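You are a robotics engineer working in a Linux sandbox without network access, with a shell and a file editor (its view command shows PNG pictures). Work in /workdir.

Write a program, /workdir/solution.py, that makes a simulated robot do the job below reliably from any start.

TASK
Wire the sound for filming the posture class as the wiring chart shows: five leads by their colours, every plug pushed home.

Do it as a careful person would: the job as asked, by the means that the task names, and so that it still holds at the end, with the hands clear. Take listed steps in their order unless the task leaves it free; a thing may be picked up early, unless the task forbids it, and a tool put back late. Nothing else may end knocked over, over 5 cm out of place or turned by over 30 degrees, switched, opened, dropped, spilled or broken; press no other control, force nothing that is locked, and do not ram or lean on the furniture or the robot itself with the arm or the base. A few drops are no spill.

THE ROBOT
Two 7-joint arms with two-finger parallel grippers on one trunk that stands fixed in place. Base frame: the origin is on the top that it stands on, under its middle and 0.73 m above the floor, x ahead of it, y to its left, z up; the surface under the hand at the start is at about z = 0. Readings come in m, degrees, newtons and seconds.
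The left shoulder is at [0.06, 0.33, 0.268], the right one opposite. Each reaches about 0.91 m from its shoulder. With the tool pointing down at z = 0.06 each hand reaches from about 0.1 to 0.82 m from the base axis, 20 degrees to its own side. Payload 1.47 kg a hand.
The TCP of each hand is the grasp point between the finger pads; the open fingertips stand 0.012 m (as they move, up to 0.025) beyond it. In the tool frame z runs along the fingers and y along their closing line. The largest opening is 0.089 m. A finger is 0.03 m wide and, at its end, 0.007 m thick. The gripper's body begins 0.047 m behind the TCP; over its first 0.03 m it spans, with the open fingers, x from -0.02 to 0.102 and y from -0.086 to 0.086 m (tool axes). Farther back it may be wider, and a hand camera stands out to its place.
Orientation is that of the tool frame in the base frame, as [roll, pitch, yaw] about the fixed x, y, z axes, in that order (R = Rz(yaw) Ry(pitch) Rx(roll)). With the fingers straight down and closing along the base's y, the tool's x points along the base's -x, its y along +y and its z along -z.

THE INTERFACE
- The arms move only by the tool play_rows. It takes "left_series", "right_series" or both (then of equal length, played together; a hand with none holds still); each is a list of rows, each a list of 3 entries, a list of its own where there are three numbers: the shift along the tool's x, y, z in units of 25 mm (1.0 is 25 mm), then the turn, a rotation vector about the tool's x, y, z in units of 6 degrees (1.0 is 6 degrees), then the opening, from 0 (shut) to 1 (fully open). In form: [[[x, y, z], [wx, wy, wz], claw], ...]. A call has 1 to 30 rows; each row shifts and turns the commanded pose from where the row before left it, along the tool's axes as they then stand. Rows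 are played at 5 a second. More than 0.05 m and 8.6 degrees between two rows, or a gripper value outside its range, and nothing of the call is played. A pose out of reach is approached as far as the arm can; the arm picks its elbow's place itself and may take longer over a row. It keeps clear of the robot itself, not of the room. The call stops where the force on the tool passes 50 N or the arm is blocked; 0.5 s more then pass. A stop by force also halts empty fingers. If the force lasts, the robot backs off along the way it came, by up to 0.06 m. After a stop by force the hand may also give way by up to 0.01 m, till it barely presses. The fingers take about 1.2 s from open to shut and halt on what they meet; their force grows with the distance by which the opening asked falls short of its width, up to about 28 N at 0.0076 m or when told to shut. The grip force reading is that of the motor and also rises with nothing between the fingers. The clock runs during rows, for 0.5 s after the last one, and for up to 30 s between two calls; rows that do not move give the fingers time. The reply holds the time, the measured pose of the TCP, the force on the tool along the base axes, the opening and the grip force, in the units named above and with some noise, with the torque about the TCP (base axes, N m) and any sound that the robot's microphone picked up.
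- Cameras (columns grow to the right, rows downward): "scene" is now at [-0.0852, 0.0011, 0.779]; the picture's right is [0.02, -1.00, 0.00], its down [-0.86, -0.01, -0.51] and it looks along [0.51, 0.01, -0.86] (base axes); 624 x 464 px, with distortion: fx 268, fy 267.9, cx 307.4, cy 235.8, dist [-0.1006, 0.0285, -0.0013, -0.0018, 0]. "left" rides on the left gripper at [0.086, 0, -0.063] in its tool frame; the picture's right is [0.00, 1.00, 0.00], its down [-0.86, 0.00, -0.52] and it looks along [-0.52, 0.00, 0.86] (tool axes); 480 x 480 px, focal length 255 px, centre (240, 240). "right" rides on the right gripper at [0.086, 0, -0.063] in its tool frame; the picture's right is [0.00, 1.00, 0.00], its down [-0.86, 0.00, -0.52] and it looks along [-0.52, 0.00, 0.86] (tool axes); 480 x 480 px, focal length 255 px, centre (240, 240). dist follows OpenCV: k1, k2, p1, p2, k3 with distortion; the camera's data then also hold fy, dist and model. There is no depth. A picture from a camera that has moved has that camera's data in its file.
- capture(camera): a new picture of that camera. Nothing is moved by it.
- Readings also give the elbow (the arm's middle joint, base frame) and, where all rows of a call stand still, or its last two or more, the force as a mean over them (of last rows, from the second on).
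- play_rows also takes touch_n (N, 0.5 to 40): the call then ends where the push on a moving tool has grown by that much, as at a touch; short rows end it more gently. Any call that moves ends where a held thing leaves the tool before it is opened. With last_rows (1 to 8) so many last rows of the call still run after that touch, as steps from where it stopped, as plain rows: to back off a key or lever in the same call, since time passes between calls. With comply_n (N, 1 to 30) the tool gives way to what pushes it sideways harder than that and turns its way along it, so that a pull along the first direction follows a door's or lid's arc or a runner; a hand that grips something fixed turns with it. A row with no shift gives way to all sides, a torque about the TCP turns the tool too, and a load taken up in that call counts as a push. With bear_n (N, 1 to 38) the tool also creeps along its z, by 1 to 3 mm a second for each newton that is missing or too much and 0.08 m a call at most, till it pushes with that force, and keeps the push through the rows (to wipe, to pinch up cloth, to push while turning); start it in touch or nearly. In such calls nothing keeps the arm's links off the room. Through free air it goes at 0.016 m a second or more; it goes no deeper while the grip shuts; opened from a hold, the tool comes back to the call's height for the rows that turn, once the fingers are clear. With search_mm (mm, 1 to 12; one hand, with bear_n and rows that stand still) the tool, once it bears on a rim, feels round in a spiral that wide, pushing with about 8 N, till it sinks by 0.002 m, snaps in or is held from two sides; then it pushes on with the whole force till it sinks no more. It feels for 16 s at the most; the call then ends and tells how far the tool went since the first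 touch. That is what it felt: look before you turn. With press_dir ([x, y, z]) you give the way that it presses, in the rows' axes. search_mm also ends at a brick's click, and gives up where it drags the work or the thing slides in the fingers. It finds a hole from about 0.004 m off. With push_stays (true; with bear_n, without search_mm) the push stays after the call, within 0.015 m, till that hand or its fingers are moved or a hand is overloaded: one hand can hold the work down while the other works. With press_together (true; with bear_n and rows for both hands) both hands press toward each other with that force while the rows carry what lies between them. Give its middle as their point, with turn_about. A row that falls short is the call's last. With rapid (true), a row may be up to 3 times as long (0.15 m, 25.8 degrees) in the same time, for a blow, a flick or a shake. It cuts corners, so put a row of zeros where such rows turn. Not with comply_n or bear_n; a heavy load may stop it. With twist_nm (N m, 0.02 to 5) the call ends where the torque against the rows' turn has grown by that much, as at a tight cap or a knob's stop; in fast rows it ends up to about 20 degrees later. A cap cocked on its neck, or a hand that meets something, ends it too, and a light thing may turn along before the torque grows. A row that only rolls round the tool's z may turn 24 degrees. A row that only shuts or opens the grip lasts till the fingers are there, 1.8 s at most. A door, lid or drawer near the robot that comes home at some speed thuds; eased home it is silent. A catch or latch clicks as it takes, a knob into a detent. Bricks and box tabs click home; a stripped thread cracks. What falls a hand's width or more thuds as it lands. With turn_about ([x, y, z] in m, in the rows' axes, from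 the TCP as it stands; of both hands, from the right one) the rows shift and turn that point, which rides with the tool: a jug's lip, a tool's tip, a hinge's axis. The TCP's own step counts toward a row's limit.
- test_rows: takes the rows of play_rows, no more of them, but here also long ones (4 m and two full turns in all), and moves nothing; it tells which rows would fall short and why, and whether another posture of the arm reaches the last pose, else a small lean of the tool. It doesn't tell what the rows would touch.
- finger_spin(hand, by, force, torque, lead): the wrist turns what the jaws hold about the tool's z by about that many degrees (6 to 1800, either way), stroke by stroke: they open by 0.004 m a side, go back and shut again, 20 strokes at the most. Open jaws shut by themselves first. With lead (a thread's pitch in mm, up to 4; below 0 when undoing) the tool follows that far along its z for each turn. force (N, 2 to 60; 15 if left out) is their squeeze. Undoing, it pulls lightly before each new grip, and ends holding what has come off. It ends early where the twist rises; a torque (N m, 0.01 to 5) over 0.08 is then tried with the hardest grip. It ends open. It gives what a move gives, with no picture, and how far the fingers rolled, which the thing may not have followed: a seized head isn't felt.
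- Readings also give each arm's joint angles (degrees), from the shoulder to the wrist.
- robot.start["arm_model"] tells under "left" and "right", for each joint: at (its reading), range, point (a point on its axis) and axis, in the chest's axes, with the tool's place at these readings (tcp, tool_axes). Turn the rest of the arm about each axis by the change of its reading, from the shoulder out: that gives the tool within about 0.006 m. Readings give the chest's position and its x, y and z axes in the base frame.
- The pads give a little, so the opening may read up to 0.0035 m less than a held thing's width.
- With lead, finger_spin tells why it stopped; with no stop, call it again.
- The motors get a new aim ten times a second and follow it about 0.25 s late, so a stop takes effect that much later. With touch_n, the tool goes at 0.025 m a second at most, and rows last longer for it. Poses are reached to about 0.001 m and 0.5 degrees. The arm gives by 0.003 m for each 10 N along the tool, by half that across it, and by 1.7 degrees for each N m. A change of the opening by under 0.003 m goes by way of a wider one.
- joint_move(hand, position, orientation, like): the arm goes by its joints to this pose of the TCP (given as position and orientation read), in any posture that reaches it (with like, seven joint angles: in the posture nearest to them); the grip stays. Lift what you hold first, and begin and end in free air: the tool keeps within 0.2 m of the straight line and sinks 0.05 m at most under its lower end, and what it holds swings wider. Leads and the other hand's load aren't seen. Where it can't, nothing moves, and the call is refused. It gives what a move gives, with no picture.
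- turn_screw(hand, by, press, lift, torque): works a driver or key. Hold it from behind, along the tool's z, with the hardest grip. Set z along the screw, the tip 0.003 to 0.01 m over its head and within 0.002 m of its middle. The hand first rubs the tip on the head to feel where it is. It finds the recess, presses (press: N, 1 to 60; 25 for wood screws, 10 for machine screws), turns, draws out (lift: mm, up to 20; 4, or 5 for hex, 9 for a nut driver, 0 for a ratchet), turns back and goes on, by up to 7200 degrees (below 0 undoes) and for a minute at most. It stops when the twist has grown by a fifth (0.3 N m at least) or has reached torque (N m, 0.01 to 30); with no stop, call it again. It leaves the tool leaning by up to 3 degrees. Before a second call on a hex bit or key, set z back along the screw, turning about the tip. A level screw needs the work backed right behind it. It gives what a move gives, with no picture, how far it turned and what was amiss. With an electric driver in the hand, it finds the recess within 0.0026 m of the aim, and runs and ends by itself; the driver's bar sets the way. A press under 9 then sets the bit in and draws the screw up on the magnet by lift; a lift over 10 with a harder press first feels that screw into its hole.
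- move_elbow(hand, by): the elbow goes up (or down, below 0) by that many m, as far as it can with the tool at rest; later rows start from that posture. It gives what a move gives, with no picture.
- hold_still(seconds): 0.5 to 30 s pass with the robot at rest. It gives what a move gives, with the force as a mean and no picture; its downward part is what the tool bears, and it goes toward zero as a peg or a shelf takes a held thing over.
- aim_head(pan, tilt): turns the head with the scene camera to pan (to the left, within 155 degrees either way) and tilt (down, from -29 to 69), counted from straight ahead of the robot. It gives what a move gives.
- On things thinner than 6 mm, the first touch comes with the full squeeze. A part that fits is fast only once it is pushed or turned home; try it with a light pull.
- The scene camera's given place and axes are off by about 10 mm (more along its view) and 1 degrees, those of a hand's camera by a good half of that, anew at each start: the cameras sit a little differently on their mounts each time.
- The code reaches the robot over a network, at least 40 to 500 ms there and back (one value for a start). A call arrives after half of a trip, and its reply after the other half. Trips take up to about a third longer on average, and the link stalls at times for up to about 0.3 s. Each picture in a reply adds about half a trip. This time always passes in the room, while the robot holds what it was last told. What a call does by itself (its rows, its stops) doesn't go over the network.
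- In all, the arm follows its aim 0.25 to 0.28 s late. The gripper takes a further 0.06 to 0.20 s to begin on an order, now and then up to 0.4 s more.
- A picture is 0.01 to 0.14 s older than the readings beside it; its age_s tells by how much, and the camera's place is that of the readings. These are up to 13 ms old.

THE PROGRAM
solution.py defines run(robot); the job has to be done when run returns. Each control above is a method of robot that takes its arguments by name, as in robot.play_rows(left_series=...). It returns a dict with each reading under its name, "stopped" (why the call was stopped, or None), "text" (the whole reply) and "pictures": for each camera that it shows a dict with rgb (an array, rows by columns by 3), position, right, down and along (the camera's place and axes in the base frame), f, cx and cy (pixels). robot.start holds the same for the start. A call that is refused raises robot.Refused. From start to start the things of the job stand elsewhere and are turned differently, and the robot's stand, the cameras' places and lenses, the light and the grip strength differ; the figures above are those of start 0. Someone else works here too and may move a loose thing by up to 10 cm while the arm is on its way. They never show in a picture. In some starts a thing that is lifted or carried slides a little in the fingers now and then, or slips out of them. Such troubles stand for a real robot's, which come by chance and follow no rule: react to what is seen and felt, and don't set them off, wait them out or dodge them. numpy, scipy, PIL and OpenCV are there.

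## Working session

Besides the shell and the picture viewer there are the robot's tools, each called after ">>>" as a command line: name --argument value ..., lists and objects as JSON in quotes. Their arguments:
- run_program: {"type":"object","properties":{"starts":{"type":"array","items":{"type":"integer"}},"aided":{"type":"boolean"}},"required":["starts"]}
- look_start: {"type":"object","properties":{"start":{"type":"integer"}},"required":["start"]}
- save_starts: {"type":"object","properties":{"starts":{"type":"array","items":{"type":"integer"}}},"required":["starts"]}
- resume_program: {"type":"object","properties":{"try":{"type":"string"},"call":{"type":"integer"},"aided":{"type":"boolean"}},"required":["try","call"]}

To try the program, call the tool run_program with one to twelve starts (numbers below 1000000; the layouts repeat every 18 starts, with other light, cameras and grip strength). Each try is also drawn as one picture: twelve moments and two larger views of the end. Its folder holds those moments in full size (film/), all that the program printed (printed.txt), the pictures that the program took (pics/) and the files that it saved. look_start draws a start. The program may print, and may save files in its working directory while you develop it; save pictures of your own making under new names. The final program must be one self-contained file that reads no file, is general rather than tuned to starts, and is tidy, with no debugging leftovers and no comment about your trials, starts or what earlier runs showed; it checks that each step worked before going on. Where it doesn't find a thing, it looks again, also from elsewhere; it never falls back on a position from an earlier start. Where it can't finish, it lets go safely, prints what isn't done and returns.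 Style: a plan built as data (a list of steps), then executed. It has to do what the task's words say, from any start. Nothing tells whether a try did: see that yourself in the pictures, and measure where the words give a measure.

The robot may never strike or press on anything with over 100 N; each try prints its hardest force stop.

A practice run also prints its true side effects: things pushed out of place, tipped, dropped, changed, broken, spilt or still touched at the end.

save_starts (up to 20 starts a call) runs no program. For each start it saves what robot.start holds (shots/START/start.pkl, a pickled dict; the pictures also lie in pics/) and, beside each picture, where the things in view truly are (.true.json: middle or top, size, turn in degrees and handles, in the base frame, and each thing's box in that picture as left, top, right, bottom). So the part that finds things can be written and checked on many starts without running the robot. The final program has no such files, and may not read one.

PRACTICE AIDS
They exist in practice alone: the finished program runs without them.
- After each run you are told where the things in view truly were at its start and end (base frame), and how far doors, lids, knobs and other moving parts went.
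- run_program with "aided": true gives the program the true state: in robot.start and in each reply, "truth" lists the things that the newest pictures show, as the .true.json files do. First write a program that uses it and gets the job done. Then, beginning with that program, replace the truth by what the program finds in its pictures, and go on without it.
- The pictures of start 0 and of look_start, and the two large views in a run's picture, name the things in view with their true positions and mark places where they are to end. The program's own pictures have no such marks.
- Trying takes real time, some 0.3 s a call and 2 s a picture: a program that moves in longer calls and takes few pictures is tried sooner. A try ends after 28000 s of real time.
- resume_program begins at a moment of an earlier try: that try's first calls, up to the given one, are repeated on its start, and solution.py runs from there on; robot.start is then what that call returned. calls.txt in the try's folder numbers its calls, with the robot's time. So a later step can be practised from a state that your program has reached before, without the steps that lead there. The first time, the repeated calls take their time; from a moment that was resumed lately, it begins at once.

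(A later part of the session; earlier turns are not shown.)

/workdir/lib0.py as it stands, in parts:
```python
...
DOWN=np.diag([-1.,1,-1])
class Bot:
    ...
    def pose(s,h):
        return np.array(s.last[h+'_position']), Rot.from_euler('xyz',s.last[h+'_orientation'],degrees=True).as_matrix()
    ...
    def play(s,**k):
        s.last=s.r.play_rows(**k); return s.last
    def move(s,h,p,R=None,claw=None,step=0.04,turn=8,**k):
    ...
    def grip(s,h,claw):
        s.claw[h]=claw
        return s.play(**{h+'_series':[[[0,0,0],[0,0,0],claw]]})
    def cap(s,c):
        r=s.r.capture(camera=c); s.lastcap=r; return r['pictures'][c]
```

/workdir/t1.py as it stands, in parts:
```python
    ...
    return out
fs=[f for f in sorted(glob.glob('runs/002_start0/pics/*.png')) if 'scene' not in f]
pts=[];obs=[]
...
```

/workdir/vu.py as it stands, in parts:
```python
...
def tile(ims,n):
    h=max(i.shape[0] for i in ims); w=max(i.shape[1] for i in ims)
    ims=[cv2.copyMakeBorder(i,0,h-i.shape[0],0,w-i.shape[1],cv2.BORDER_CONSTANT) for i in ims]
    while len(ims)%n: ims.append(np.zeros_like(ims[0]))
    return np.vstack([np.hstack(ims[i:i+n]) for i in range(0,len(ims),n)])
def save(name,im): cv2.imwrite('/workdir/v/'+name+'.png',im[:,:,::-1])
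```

View /workdir/v/a.png

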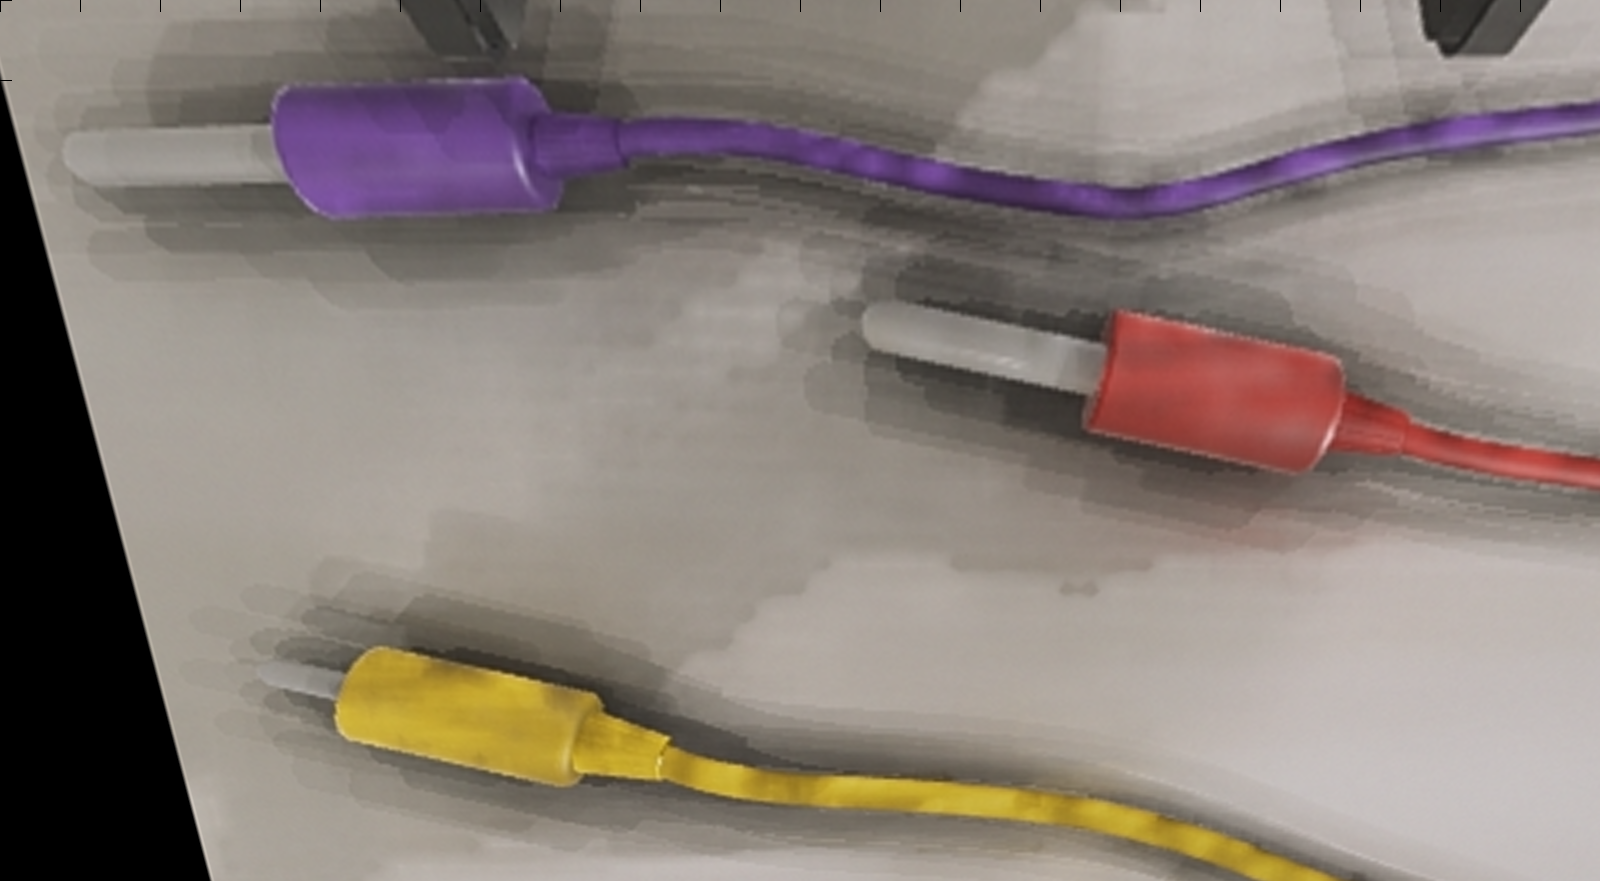

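```bash
cd /workdir && cat > solution.py <<'EOF'
import sys; sys.path.insert(0,'/workdir')
from lib0 import *
def lean(az,a):
    d=np.array([np.cos(np.radians(az)),np.sin(np.radians(az)),0]);u=np.array([0,0,1.]);a=np.radians(a)
    z=-u*np.cos(a)+d*np.sin(a);x=d*np.cos(a)+u*np.sin(a)
    return np.stack([x,np.cross(z,x),z],1)
def run(robot):
    b=Bot(robot)
    b.move('right',[0.3,-0.45,0.3],DOWN)
    for a,gap in [(0,0.012),(0,0.03),(0,0.05),(20,0.012),(45,0.012),(45,0.03),(55,0.012)]:
        R=lean(110,a)
        b.move('left',[0.17,0.2,0.06],R,claw=gap/0.089)
        b.grip('left',gap/0.089)
        b.move('left',[0.17,0.2,0.036],R)
        r=b.move('left',[0.17,0.2,0.01],R,step=0.001,touch_n=3)
        print(a,gap,r['stopped'],r['left_position'],r['left_orientation'],r['left_force'],r['left_finger_gap'],r['time'])
        if a in(0,45) and gap<0.02: b.cap('left')
        b.move('left',[0.17,0.2,0.06],R)
    print(r['text'][:200])
    b.move('right',[0.3,-0.1,0.08],lean(90,75))
    b.cap('right')
    b.move('left',[0.3,0.1,0.08],lean(180,0));b.cap('right')
    b.move('left',[0.3,0.15,0.04],lean(180,0));b.cap('right')
    b.move('left',[0.3,0.15,0.06],lean(90,0));b.cap('right')
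    b.cap('scene')
EOF
```

```text
(no output)
```

>>> run_program --starts '[1]'

```text
start 1: the program ran to its end; ended at 82 s after 48 calls; force stops 0; side effects: none; picture: runs/003_start1/film.png
truly, at the start (base frame, m): red lead middle [0.26, -0.084, 0.003]; red plug middle [0.28, 0.217, 0.007], turned 170.0 degrees; red plug middle [0.251, -0.385, 0.008], turned 163.0 degrees; yellow lead middle [0.233, 0.11, 0.003]; yellow plug middle [0.295, 0.339, 0.006], turned -9.0 degrees; yellow plug middle [0.173, -0.12, 0.006], turned 148.0 degrees; green lead middle [0.355, -0.095, 0.003]; green plug middle [0.348, 0.13, 0.006], turned 5.0 degrees; green plug middle [0.361, -0.318, 0.006], turned 178.0 degrees; blue lead middle [0.2, -0.101, 0.004]; blue plug middle [0.099, 0.08, 0.006], turned -134.0 degrees; blue plug middle [0.229, -0.309, 0.006], turned -1.0 degrees; purple lead middle [0.316, -0.04, 0.003]; purple plug middle [0.326, 0.227, 0.007], turned 177.0 degrees; purple plug middle [0.309, -0.307, 0.007], turned -1.0 degrees; video camera middle [0.452, -0.245, 0.058], turned -83.0 degrees
truly, at the end (base frame, m): red lead middle [0.26, -0.084, 0.003]; red plug middle [0.28, 0.217, 0.007], turned 170.0 degrees; yellow lead middle [0.233, 0.11, 0.003]; yellow plug middle [0.295, 0.339, 0.006], turned -9.0 degrees; yellow plug middle [0.173, -0.12, 0.006], turned 148.0 degrees; green lead middle [0.355, -0.095, 0.003]; green plug middle [0.348, 0.13, 0.006], turned 5.0 degrees; blue lead middle [0.2, -0.101, 0.004]; blue plug middle [0.099, 0.08, 0.006], turned -134.0 degrees; blue plug middle [0.229, -0.309, 0.006], turned -1.0 degrees; purple lead middle [0.316, -0.04, 0.003]; purple plug middle [0.326, 0.227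, 0.007], turned 177.0 degrees; purple plug middle [0.309, -0.307, 0.007], turned -1.0 degrees; clip microphone receiver middle [0.439, 0.205, 0.057], turned -91.0 degrees; sound mixer middle [0.438, -0.061, 0.03], turned -82.0 degrees; music player middle [0.452, 0.101, 0.054], turned -89.0 degrees
0 0.012 None [0.1719, 0.1981, 0.0289] [179.9, -0.5, 109.8] [-0.3, -0.4, -0.3] 0.0127 16.1
0 0.03 None [0.1719, 0.1981, 0.0302] [-179.5, -0.5, 109.9] [0.4, -0.7, -0.2] 0.0304 27.1
0 0.05 None [0.1719, 0.1974, 0.0302] [-179.7, -0.3, 110.2] [0.7, -0.3, 0.2] 0.0503 38.1
20 0.012 stopped in row 9 (left hand): the force on the tool changed by as much as was asked; the commanded pose now lies on the row's line, as far along as the tool got [0.1702, 0.199, 0.0289] [179.9, -20.0, 110.2] [-0.9, -0.5, 0.6] 0.0124 45.0
45 0.012 stopped in row 10 (left hand): the force on the tool changed by as much as was asked; the commanded pose now lies on the row's line, as far along as the tool got [0.1699, 0.2003, 0.0284] [-180.0, -45.1, 110.1] [-0.2, -1.0, 0.3] 0.0124 52.1
45 0.03 stopped in row 12 (left hand): the force on the tool changed by as much as was asked; the commanded pose now lies on the row's line, as far along as the tool got [0.1695, 0.2001, 0.0283] [-179.9, -45.3, 109.6] [0.1, -1.6, 1.2] 0.0305 59.9
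55 0.012 stopped in row 12 (left hand): the force on the tool changed by as much as was asked; the commanded pose now lies on the row's line, as far along as the tool got [0.1707, 0.2004, 0.0268] [179.9, -55.0, 110.0] [-0.2, 0.2, 0.6] 0.0122 67.1
time: 67.1
left_position: [0.1707, 0.2004, 0.0268]
left_orientation: [179.9, -55.0, 110.0]
left_force: [-0.2, 0.2, 0.6]
left_torque: [0.0, -0.01, 0.0]
left_finger_gap: 0.0122
left_gripper_force: 0.0
l
```

```bash
cd /workdir && cat > mt.py <<'EOF'
import sys,glob,cv2
from vu import *
d=sorted(glob.glob('/workdir/runs/%03d_*'%int(sys.argv[1])))[0]
n=int(sys.argv[2]) if len(sys.argv)>2 else 4
fs=[f for f in sorted(glob.glob(d+'/pics/*.png')) if '/000_' not in f]
if len(sys.argv)>3: fs=eval('fs['+sys.argv[3]+']')
ims=[]
for f in fs:
    im=cv2.imread(f)[:,:,::-1]
    if im.shape[1]>480: im=im[:,72:552]
    im=im.copy(); cv2.putText(im,f.split('/')[-1][:-4],(3,14),0,0.5,(255,0,255),1); ims.append(im)
save('a',tile(ims,n)); print(len(fs))
EOF
python3 mt.py 3
```

```text
7
```

View /workdir/v/a.png

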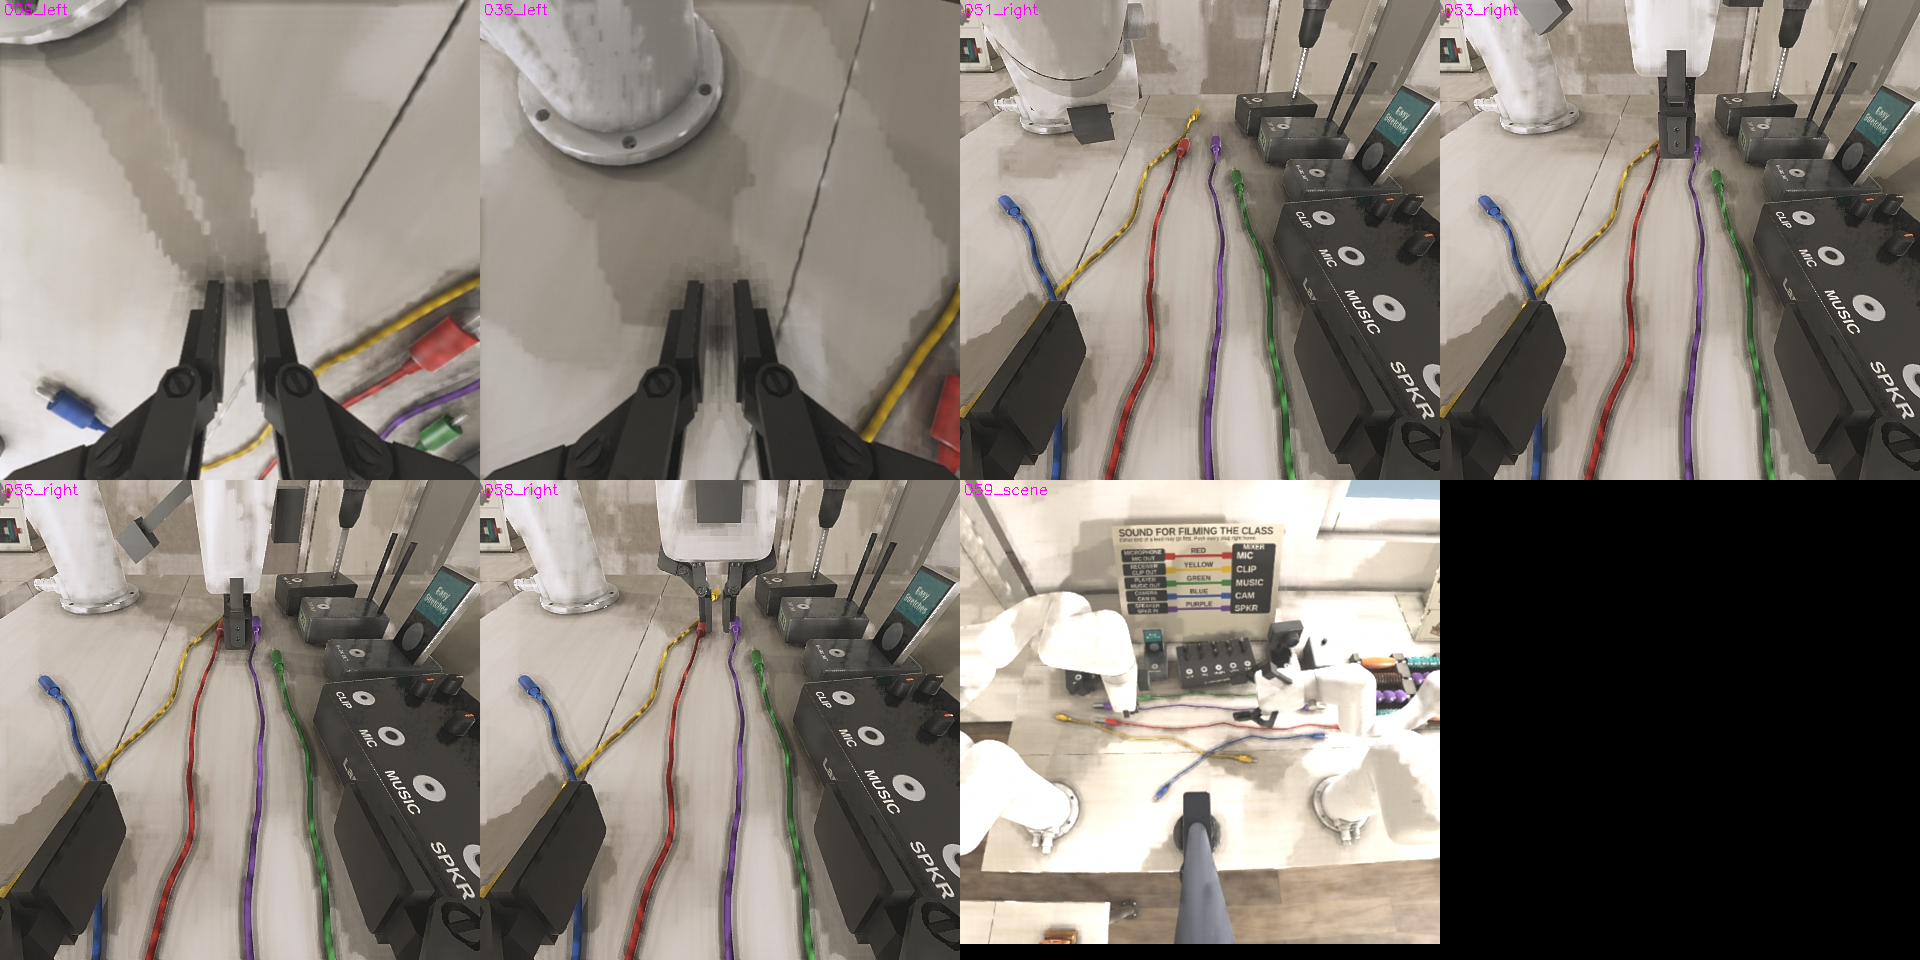

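```bash
cd /workdir && cat >> lib0.py <<'EOF'
UP=np.array([0,0,1.])
def hdir(az): return np.array([np.cos(np.radians(az)),np.sin(np.radians(az)),0])
def lean(az,a):
    "camera side toward az, fingers leaning toward az by a"
    d=hdir(az);a=np.radians(a)
    z=-UP*np.cos(a)+d*np.sin(a);x=d*np.cos(a)+UP*np.sin(a)
    return np.stack([x,np.cross(z,x),z],1)
CAM=np.array([0.086,0,-0.063])
def true_plugs(things,col):
    lead=[t for t in things if t['name']==col+' lead'][0]
    out=[]
    for t in things:
        if t['name']==col+' plug':
            c=np.array(t['centre']); d=hdir(t['yaw']+90)
            e=min(lead['corners'],key=lambda q:np.linalg.norm(q-c))
            if d@(c-e)<0:d=-d
            L=t['size'][2]
            out.append((c+d*(0.038-L/2),d,t['size'][0]/2,L-0.038))
    return sorted(out,key=lambda p:-p[0][1])
def brief(r,h): return f"t={r['time']} p={r[h+'_position']} o={r[h+'_orientation']} F={r[h+'_force']} gap={r[h+'_finger_gap']} gf={r[h+'_gripper_force']} q={r[h+'_joint angles']} stop={r['stopped']} "+' | '.join(l for l in r['text'].split('\n') if not l.startswith(('left_','right_','chest','head','time')))
EOF
cat > solution.py <<'EOF'
import sys; sys.path.insert(0,'/workdir')
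from lib0 import *
def run(robot):
    b=Bot(robot)
    things=robot.start['truth']
    def watch(h,T,az,dist=0.22,el=25):
        R=lean(az,90-el+31.2); look=hdir(az)*np.cos(np.radians(el))-UP*np.sin(np.radians(el))
        R=lean(az,70)
        look=R@np.array([-0.2,0,0.98])
        p=T-look*dist-R@CAM
        b.move(h,b.pose(h)[0]*[1,1,0]+[0,0,0.25]); b.move(h,[p[0],p[1],0.25],R); b.move(h,p,R)
    def job(h,o,plug,S,az,oaz,a=15):
        sh,d,r,pin=plug
        paz=np.degrees(np.arctan2(d[1],d[0]))
        R=lean(paz+180,-a)
        corner=sh-d*0.031; corner[2]=0.0008
        p=corner-R@np.array([0.015,0,0.025])
        b.move(h,p+UP*0.1,R,claw=0.035/0.089); b.cap(h)
        b.move(h,p+UP*0.02,R); print(brief(b.move(h,p,R,step=0.004,touch_n=4),h))
        print(brief(b.grip(h,0),h)); b.cap(h)
        p,R=b.pose(h); tip=R.T@(sh+d*pin-p); ax=R.T@d
        print(brief(b.move(h,p+UP*0.12),h))
        R2=lean(az,90-a)
        print('axis',R2@ax)
        p2=S+UP*0.015-R2@tip
        print(brief(b.move(h,p2+UP*0.05-hdir(az)*0.05,R2,step=0.02,turn=6),h))
        watch(o,S+UP*0.03,oaz)
        print(brief(b.move(h,p2,R2,step=0.02),h)); b.cap(h); b.cap(o)
        print(brief(b.move(h,p2-UP*0.02,R2,step=0.002,touch_n=2),h)); b.cap(o)
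        r=b.play(**{h+'_series':[[[0,0,0],[0,0,0],0]]*5},bear_n=15,search_mm=5,press_dir=list(-R2.T@UP)); print(brief(r,h)); b.cap(o)
        p,R=b.pose(h); print('tip',p+R@tip-S)
        print(brief(b.move(h,p+UP*0.004,step=0.001,touch_n=4),h))
        print(brief(b.grip(h,0.03/0.089),h))
        print(brief(b.move(h,p-hdir(az)*0.06+UP*0.02),h)); b.cap(o); b.cap('scene')
        b.move(h,b.pose(h)[0]+UP*0.15)
    Y=true_plugs(things,'yellow')
    b.move('right',[0.3,-0.2,0.3],DOWN)
    job('left','right',Y[0],np.array([0.4243,0.2425,0.0389]),-35,70)
    b.move('left',[0.3,0.35,0.3],DOWN)
    b.move('right',[0.3,-0.2,0.3],DOWN)
    things=b.r.capture(camera='scene')['truth']
    Y=true_plugs(things,'yellow');print(Y)
    job('right','left',Y[1],np.array([0.4149,0.066,0.0486]),35,-60)
EOF
```

```text
(no output)
```

>>> run_program --starts '[0]' --aided true

```text
start 0: the program ran to its end; ended at 87 s after 54 calls; force stops 0; side effects: none; picture: runs/004_start0/film.png
truly, at the start (base frame, m): red lead middle [0.231, -0.038, 0.003]; red plug middle [0.273, 0.26, 0.007], turned -11.0 degrees; red plug middle [0.193, -0.337, 0.007], turned 171.0 degrees; yellow lead middle [0.179, 0.111, 0.003]; yellow plug middle [0.231, 0.344, 0.006], turned 3.0 degrees; yellow plug middle [0.127, -0.122, 0.006], turned -5.0 degrees; green lead middle [0.365, -0.107, 0.003]; green plug middle [0.362, 0.118, 0.006], turned 4.0 degrees; green plug middle [0.366, -0.33, 0.006], turned 176.0 degrees; blue lead middle [0.278, -0.074, 0.003]; blue plug middle [0.307, 0.136, 0.009], turned 4.0 degrees; blue plug middle [0.284, -0.287, 0.006], turned -179.0 degrees; purple lead middle [0.309, 0.09, 0.003]; purple plug middle [0.301, 0.357, 0.008], turned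 179.0 degrees; purple plug middle [0.317, -0.177, 0.008], turned 166.0 degrees; video camera middle [0.436, -0.179, 0.058], turned -93.0 degrees
truly, at the end (base frame, m): red lead middle [0.231, -0.038, 0.003]; red plug middle [0.273, 0.26, 0.007], turned -11.0 degrees; red plug middle [0.194, -0.337, 0.008], turned 168.0 degrees; yellow lead middle [0.423, 0.171, 0.077]; yellow plug middle [0.342, 0.34, 0.006], turned -156.0 degrees; yellow plug middle [0.415, 0.066, 0.06], turned -89.0 degrees; green lead middle [0.365, -0.107, 0.003]; green plug middle [0.362, 0.118, 0.006], turned 4.0 degrees; green plug middle [0.366, -0.33, 0.006], turned 176.0 degrees; blue lead middle [0.278, -0.074, 0.003]; blue plug middle [0.303, 0.137, 0.006], turned -12.0 degrees; purple lead middle [0.309, 0.09, 0.003]; purple plug middle [0.301, 0.357, 0.008], turned 177.0 degrees; sound mixer middle [0.446, -0.01, 0.03], turned -90.0 degrees; clip microphone receiver middle [0.451, 0.24, 0.057], turned -96.0 degrees; music player middle [0.45, 0.149, 0.054], turned -95.0 degrees
-1.1] gap=0.012 gf=28.1 q=[138.0, -29.8, -84.6, 161.5, -153.5, 66.4, 142.6] stop=None right joints allow a turn about the tool's z of: [80.0, -340.0]
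t=73.9 p=[0.3969, 0.0546, 0.101] o=[179.3, -75.2, 35.9] F=[0.5, -0.5, 0.4] gap=0.012 gf=28.1 q=[163.5, -36.8, -113.9, 151.1, -163.3, 71.2, 143.4] stop=None right joints allow a turn about the tool's z of: [60.0, -320.0]
t=77.2 p=[0.3969, 0.0535, 0.0817] o=[-179.3, -75.0, 34.1] F=[-0.2, 0.5, -0.8] gap=0.012 gf=27.6 q=[167.2, -40.1, -118.5, 150.5, -165.3, 74.1, 143.6] stop=stopped in row 11 (right hand): the force on the tool changed by as much as was asked; the commanded pose now lies on the row's line, as far along as the tool got right joints allow a turn about the tool's z of: [50.0, -320.0] | stopped in row 11 (right hand): the force on the tool changed by as much as was asked; the commanded pose now lies on the row's line, as far along as the tool got
t=81.2 p=[0.396, 0.0534, 0.0692] o=[179.4, -79.7, 35.2] F=[-0.1, 1.2, -0.4] gap=0.012 gf=28.0 q=[172.0, -45.5, -124.8, 150.5, -171.7, 83.9, 143.9] stop=stopped in row 5 (right hand): it sank and bears again, or is held from two sides; the commanded pose is now the measured one right joints allow a turn about the tool's z of: [40.0, -320.0] | the right tool went since the first touch: [-0.0004, -0.0001, -0.0084] | heard: snap | stopped in row 5 (right hand): it sank and bears again, or is held from two sides; the commanded pose is now the measured one
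tip [ 0.00202013  0.00174213 -0.01484115]
t=82.7 p=[0.3959, 0.0534, 0.0693] o=[179.0, -79.6, 35.5] F=[-1.1, -0.6, -1.5] gap=0.012 gf=28.0 q=[171.9, -45.5, -124.6, 150.6, -171.6, 83.8, 143.8] stop=stopped in row 4 (right hand): the force on the tool changed by as much as was asked; the commanded pose now lies on the row's line, as far along as the tool got right joints allow a turn about the tool's z of: [40.0, -320.0] | stopped in row 4 (right hand): the force on the tool changed by as much as was asked; the commanded pose now lies on the row's line, as far along as the tool got
t=83.8 p=[0.396, 0.0534, 0.0693] o=[179.0, -79.6, 35.5] F=[-0.6, -0.1, 0.3] gap=0.0296 gf=0.1 q=[171.9, -45.5, -124.7, 150.5, -171.6, 83.8, 143.8] stop=None right joints allow a turn about the tool's z of: [40.0, -320.0]
t=85.0 p=[0.3461, 0.0178, 0.0889] o=[179.0, -79.6, 35.5] F=[0.7, 0.7, 0.2] gap=0.0296 gf=0.0 q=[165.6, -39.7, -116.1, 162.6, -167.0, 88.9, 145.8] stop=None right joints allow a turn about the tool's z of: [40.0, -330.0]
```

```bash
cd /workdir && cut -c1-260 runs/004_start0/printed.txt | head -16; python3 mt.py 4 4
```

```text
t=7.6 p=[0.2322, 0.3345, 0.0283] o=[179.9, 14.9, -87.0] F=[-0.3, -0.1, 0.6] gap=0.0349 gf=0.1 q=[52.5, -48.8, -59.5, 180.4, -69.2, 61.4, -28.7] stop=None left joints allow a turn about the tool's z of: [70.0, 0.0]
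t=9.0 p=[0.2321, 0.3344, 0.0286] o=[179.9, 15.0, -87.0] F=[-0.2, 0.4, 1.4] gap=0.0121 gf=28.0 q=[52.5, -48.9, -59.4, 180.4, -69.0, 61.5, -28.7] stop=None left joints allow a turn about the tool's z of: [70.0, 0.0]
t=10.3 p=[0.2315, 0.3346, 0.1484] o=[-179.8, 15.0, -87.1] F=[-0.3, 0.1, -0.9] gap=0.0121 gf=28.0 q=[53.5, -72.9, -33.0, 171.5, -41.4, 91.8, -37.7] stop=None left joints allow a turn about the tool's z of: [170.0, -270.0]
axis [ 2.58786459e-04  3.70249221e-04 -9.99999898e-01]
t=12.9 p=[0.305, 0.3072, 0.1437] o=[-167.2, -33.0, -66.0] F=[0.1, 0.3, 0.2] gap=0.0121 gf=27.4 q=[22.2, -115.7, -82.8, 181.2, -70.9, 82.2, -36.9] stop=None left hand out of reach, approached as far as the arm can: row 10 (row 10: joint 2, 4 at its end (1 is at
t=20.2 p=[0.3092, 0.3067, 0.1421] o=[-167.4, -34.5, -65.4] F=[1.1, 0.0, -0.2] gap=0.0121 gf=27.1 q=[21.3, -115.0, -85.7, 181.0, -72.5, 80.6, -37.3] stop=None left hand out of reach, approached as far as the arm can: row 1 (row 1: joint 2, 4 at its end (1 is at
t=25.1 p=[0.3184, 0.3056, 0.1381] o=[-167.8, -38.3, -63.6] F=[-0.6, -0.6, -0.4] gap=0.0121 gf=28.0 q=[18.6, -115.0, -93.4, 180.8, -77.1, 78.4, -37.8] stop=None left joints allow a turn about the tool's z of: [130.0, -210.0]
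t=37.8 p=[0.3132, 0.3195, 0.1208] o=[-167.8, -38.3, -63.6] F=[-0.1, -0.3, -0.6] gap=0.0121 gf=28.7 q=[10.5, -115.5, -101.4, 181.1, -80.4, 81.2, -44.5] stop=None left hand out of reach, approached as far as the arm can: row 1, 5 (row 1: the arm would meet the r
tip [-0.10727208  0.08285792  0.04027463]
t=39.6 p=[0.3129, 0.3195, 0.124] o=[-167.8, -38.3, -63.6] F=[-0.7, 0.3, 0.7] gap=0.0121 gf=28.2 q=[11.0, -116.1, -100.2, 181.0, -79.5, 81.5, -43.9] stop=None left joints allow a turn about the tool's z of: [0.0, -220.0]
t=41.2 p=[0.3129, 0.3195, 0.1239] o=[-167.8, -38.3, -63.6] F=[0.7, 0.4, 0.5] gap=0.0297 gf=0.1 q=[11.0, -116.0, -100.2, 181.0, -79.5, 81.5, -43.9] stop=None left joints allow a turn about the tool's z of: [0.0, -220.0]
t=42.0 p=[0.3119, 0.3204, 0.1245] o=[-167.8, -38.3, -63.6] F=[-0.3, -0.4, -0.7] gap=0.0297 gf=0.0 q=[10.6, -116.2, -99.8, 181.0, -78.9, 81.8, -44.2] stop=None left hand out of reach, approached as far as the arm can: row 1 (row 1: joint 2, 4 at its end (1 is a
[(array([0.34871029, 0.35677953, 0.006     ]), array([-0.190809  ,  0.98162718, -0.        ]), 0.006, 0.013999999999999999), (array([ 0.14428655, -0.08119253,  0.006     ]), array([-0.64278761, -0.76604444, -0.        ]), 0.006, 0.013999999999999999)]
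t=58.3 p=[0.1593, -0.0635, 0.0287] o=[179.9, 14.5, 50.2] F=[0.0, 0.4, 0.4] gap=0.0346 gf=0.1 q=[62.4, -0.2, 5.0, 154.5, 6.5, 39.8, 11.6] stop=None right joints allow a turn about the tool's z of: [160.0, -180.0]
t=59.8 p=[0.1593, -0.0635, 0.0287] o=[179.9, 14.5, 49.7] F=[0.0, 0.5, -0.6] gap=0.012 gf=27.8 q=[62.3, -0.2, 4.9, 154.5, 6.7, 39.8, 11.9] stop=None right joints allow a turn about the tool's z of: [160.0, -180.0]
t=61.1 p=[0.1608, -0.0633, 0.1492] o=[180.0, 14.5, 50.1] F=[-0.4, -0.4, -0.9] gap=0.012 gf=27.9 q=[64.0, -18.7, 2.3, 147.8, 5.2, 65.0, 13.2] stop=None right joints allow a turn about the tool's z of: [170.0, -260.0]
17
```

View /workdir/v/a.png

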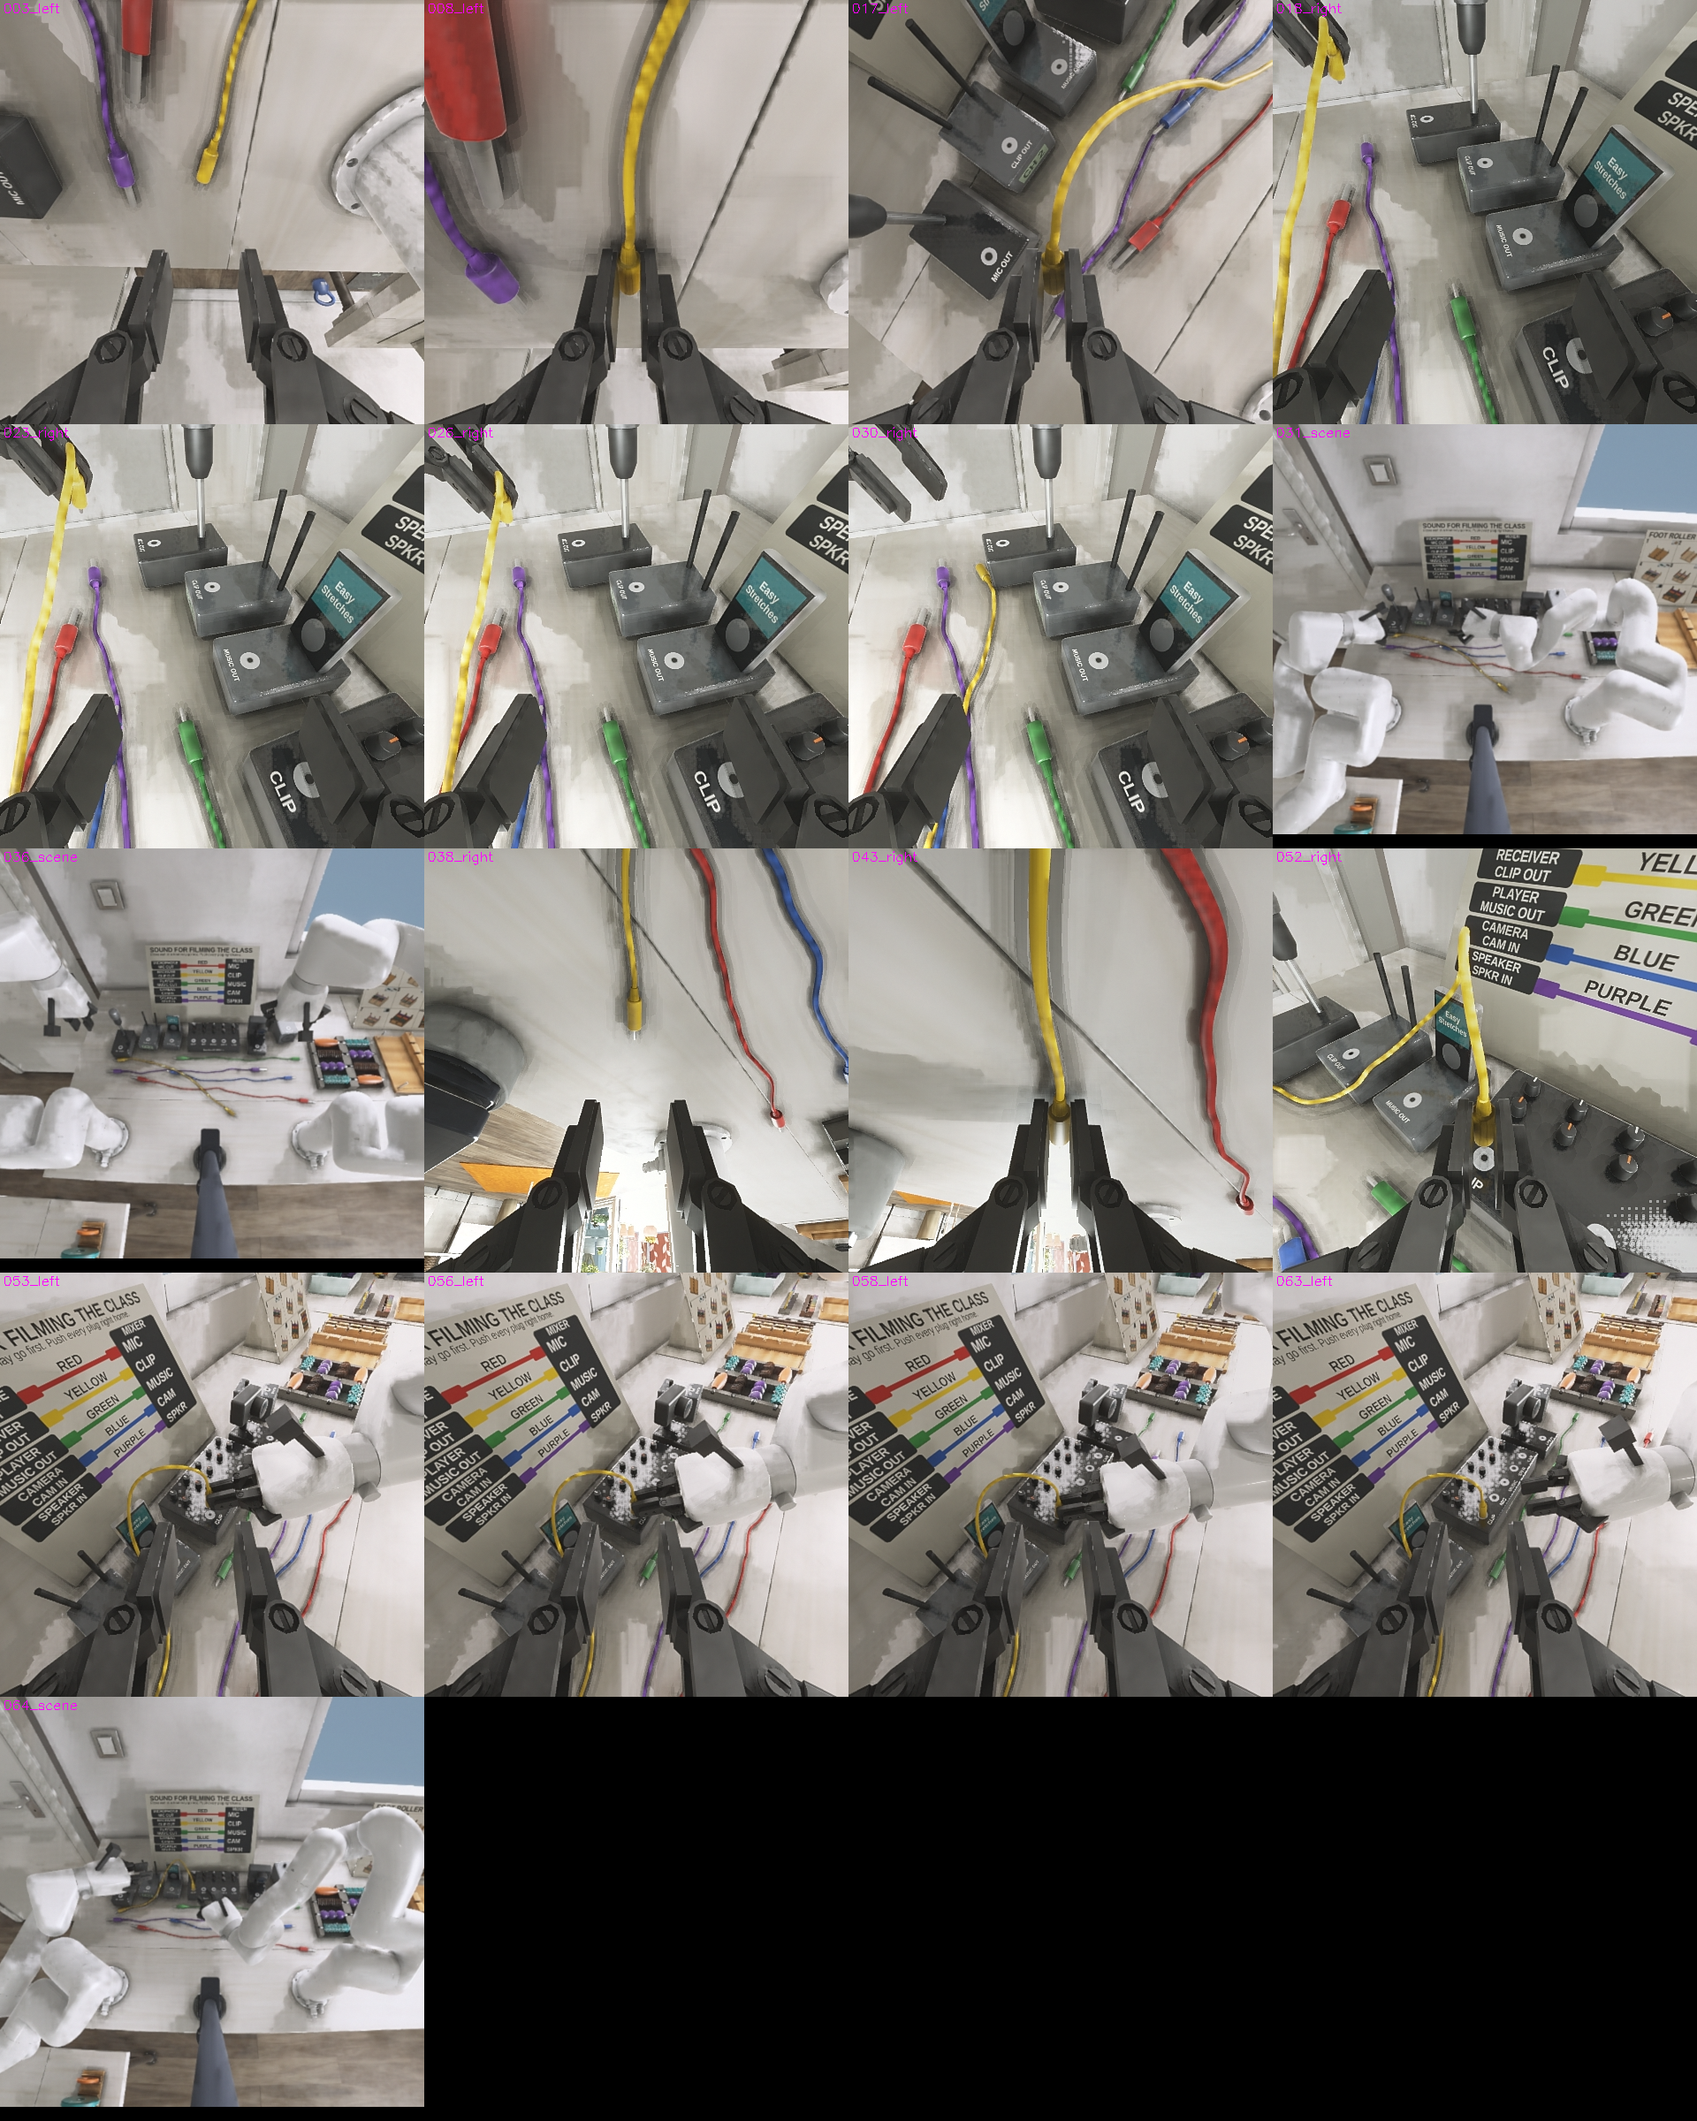

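```bash
cd /workdir && python3 -c "
import cv2,glob
for f in sorted(glob.glob('runs/004_start0/film/*'))+['runs/004_start0/film.png']: print(f,cv2.imread(f).shape)
"
```

```text
runs/004_start0/film/00_0s.png (400, 640, 3)
runs/004_start0/film/01_6s.png (400, 640, 3)
runs/004_start0/film/02_19s.png (400, 640, 3)
runs/004_start0/film/03_25s.png (400, 640, 3)
runs/004_start0/film/04_38s.png (400, 640, 3)
runs/004_start0/film/05_47s.png (400, 640, 3)
runs/004_start0/film/06_51s.png (400, 640, 3)
runs/004_start0/film/07_66s.png (400, 640, 3)
runs/004_start0/film/08_72s.png (400, 640, 3)
runs/004_start0/film/09_77s.png (400, 640, 3)
runs/004_start0/film/10_85s.png (400, 640, 3)
runs/004_start0/film/11_87s.png (400, 640, 3)
runs/004_start0/film.png (1000, 1280, 3)
```

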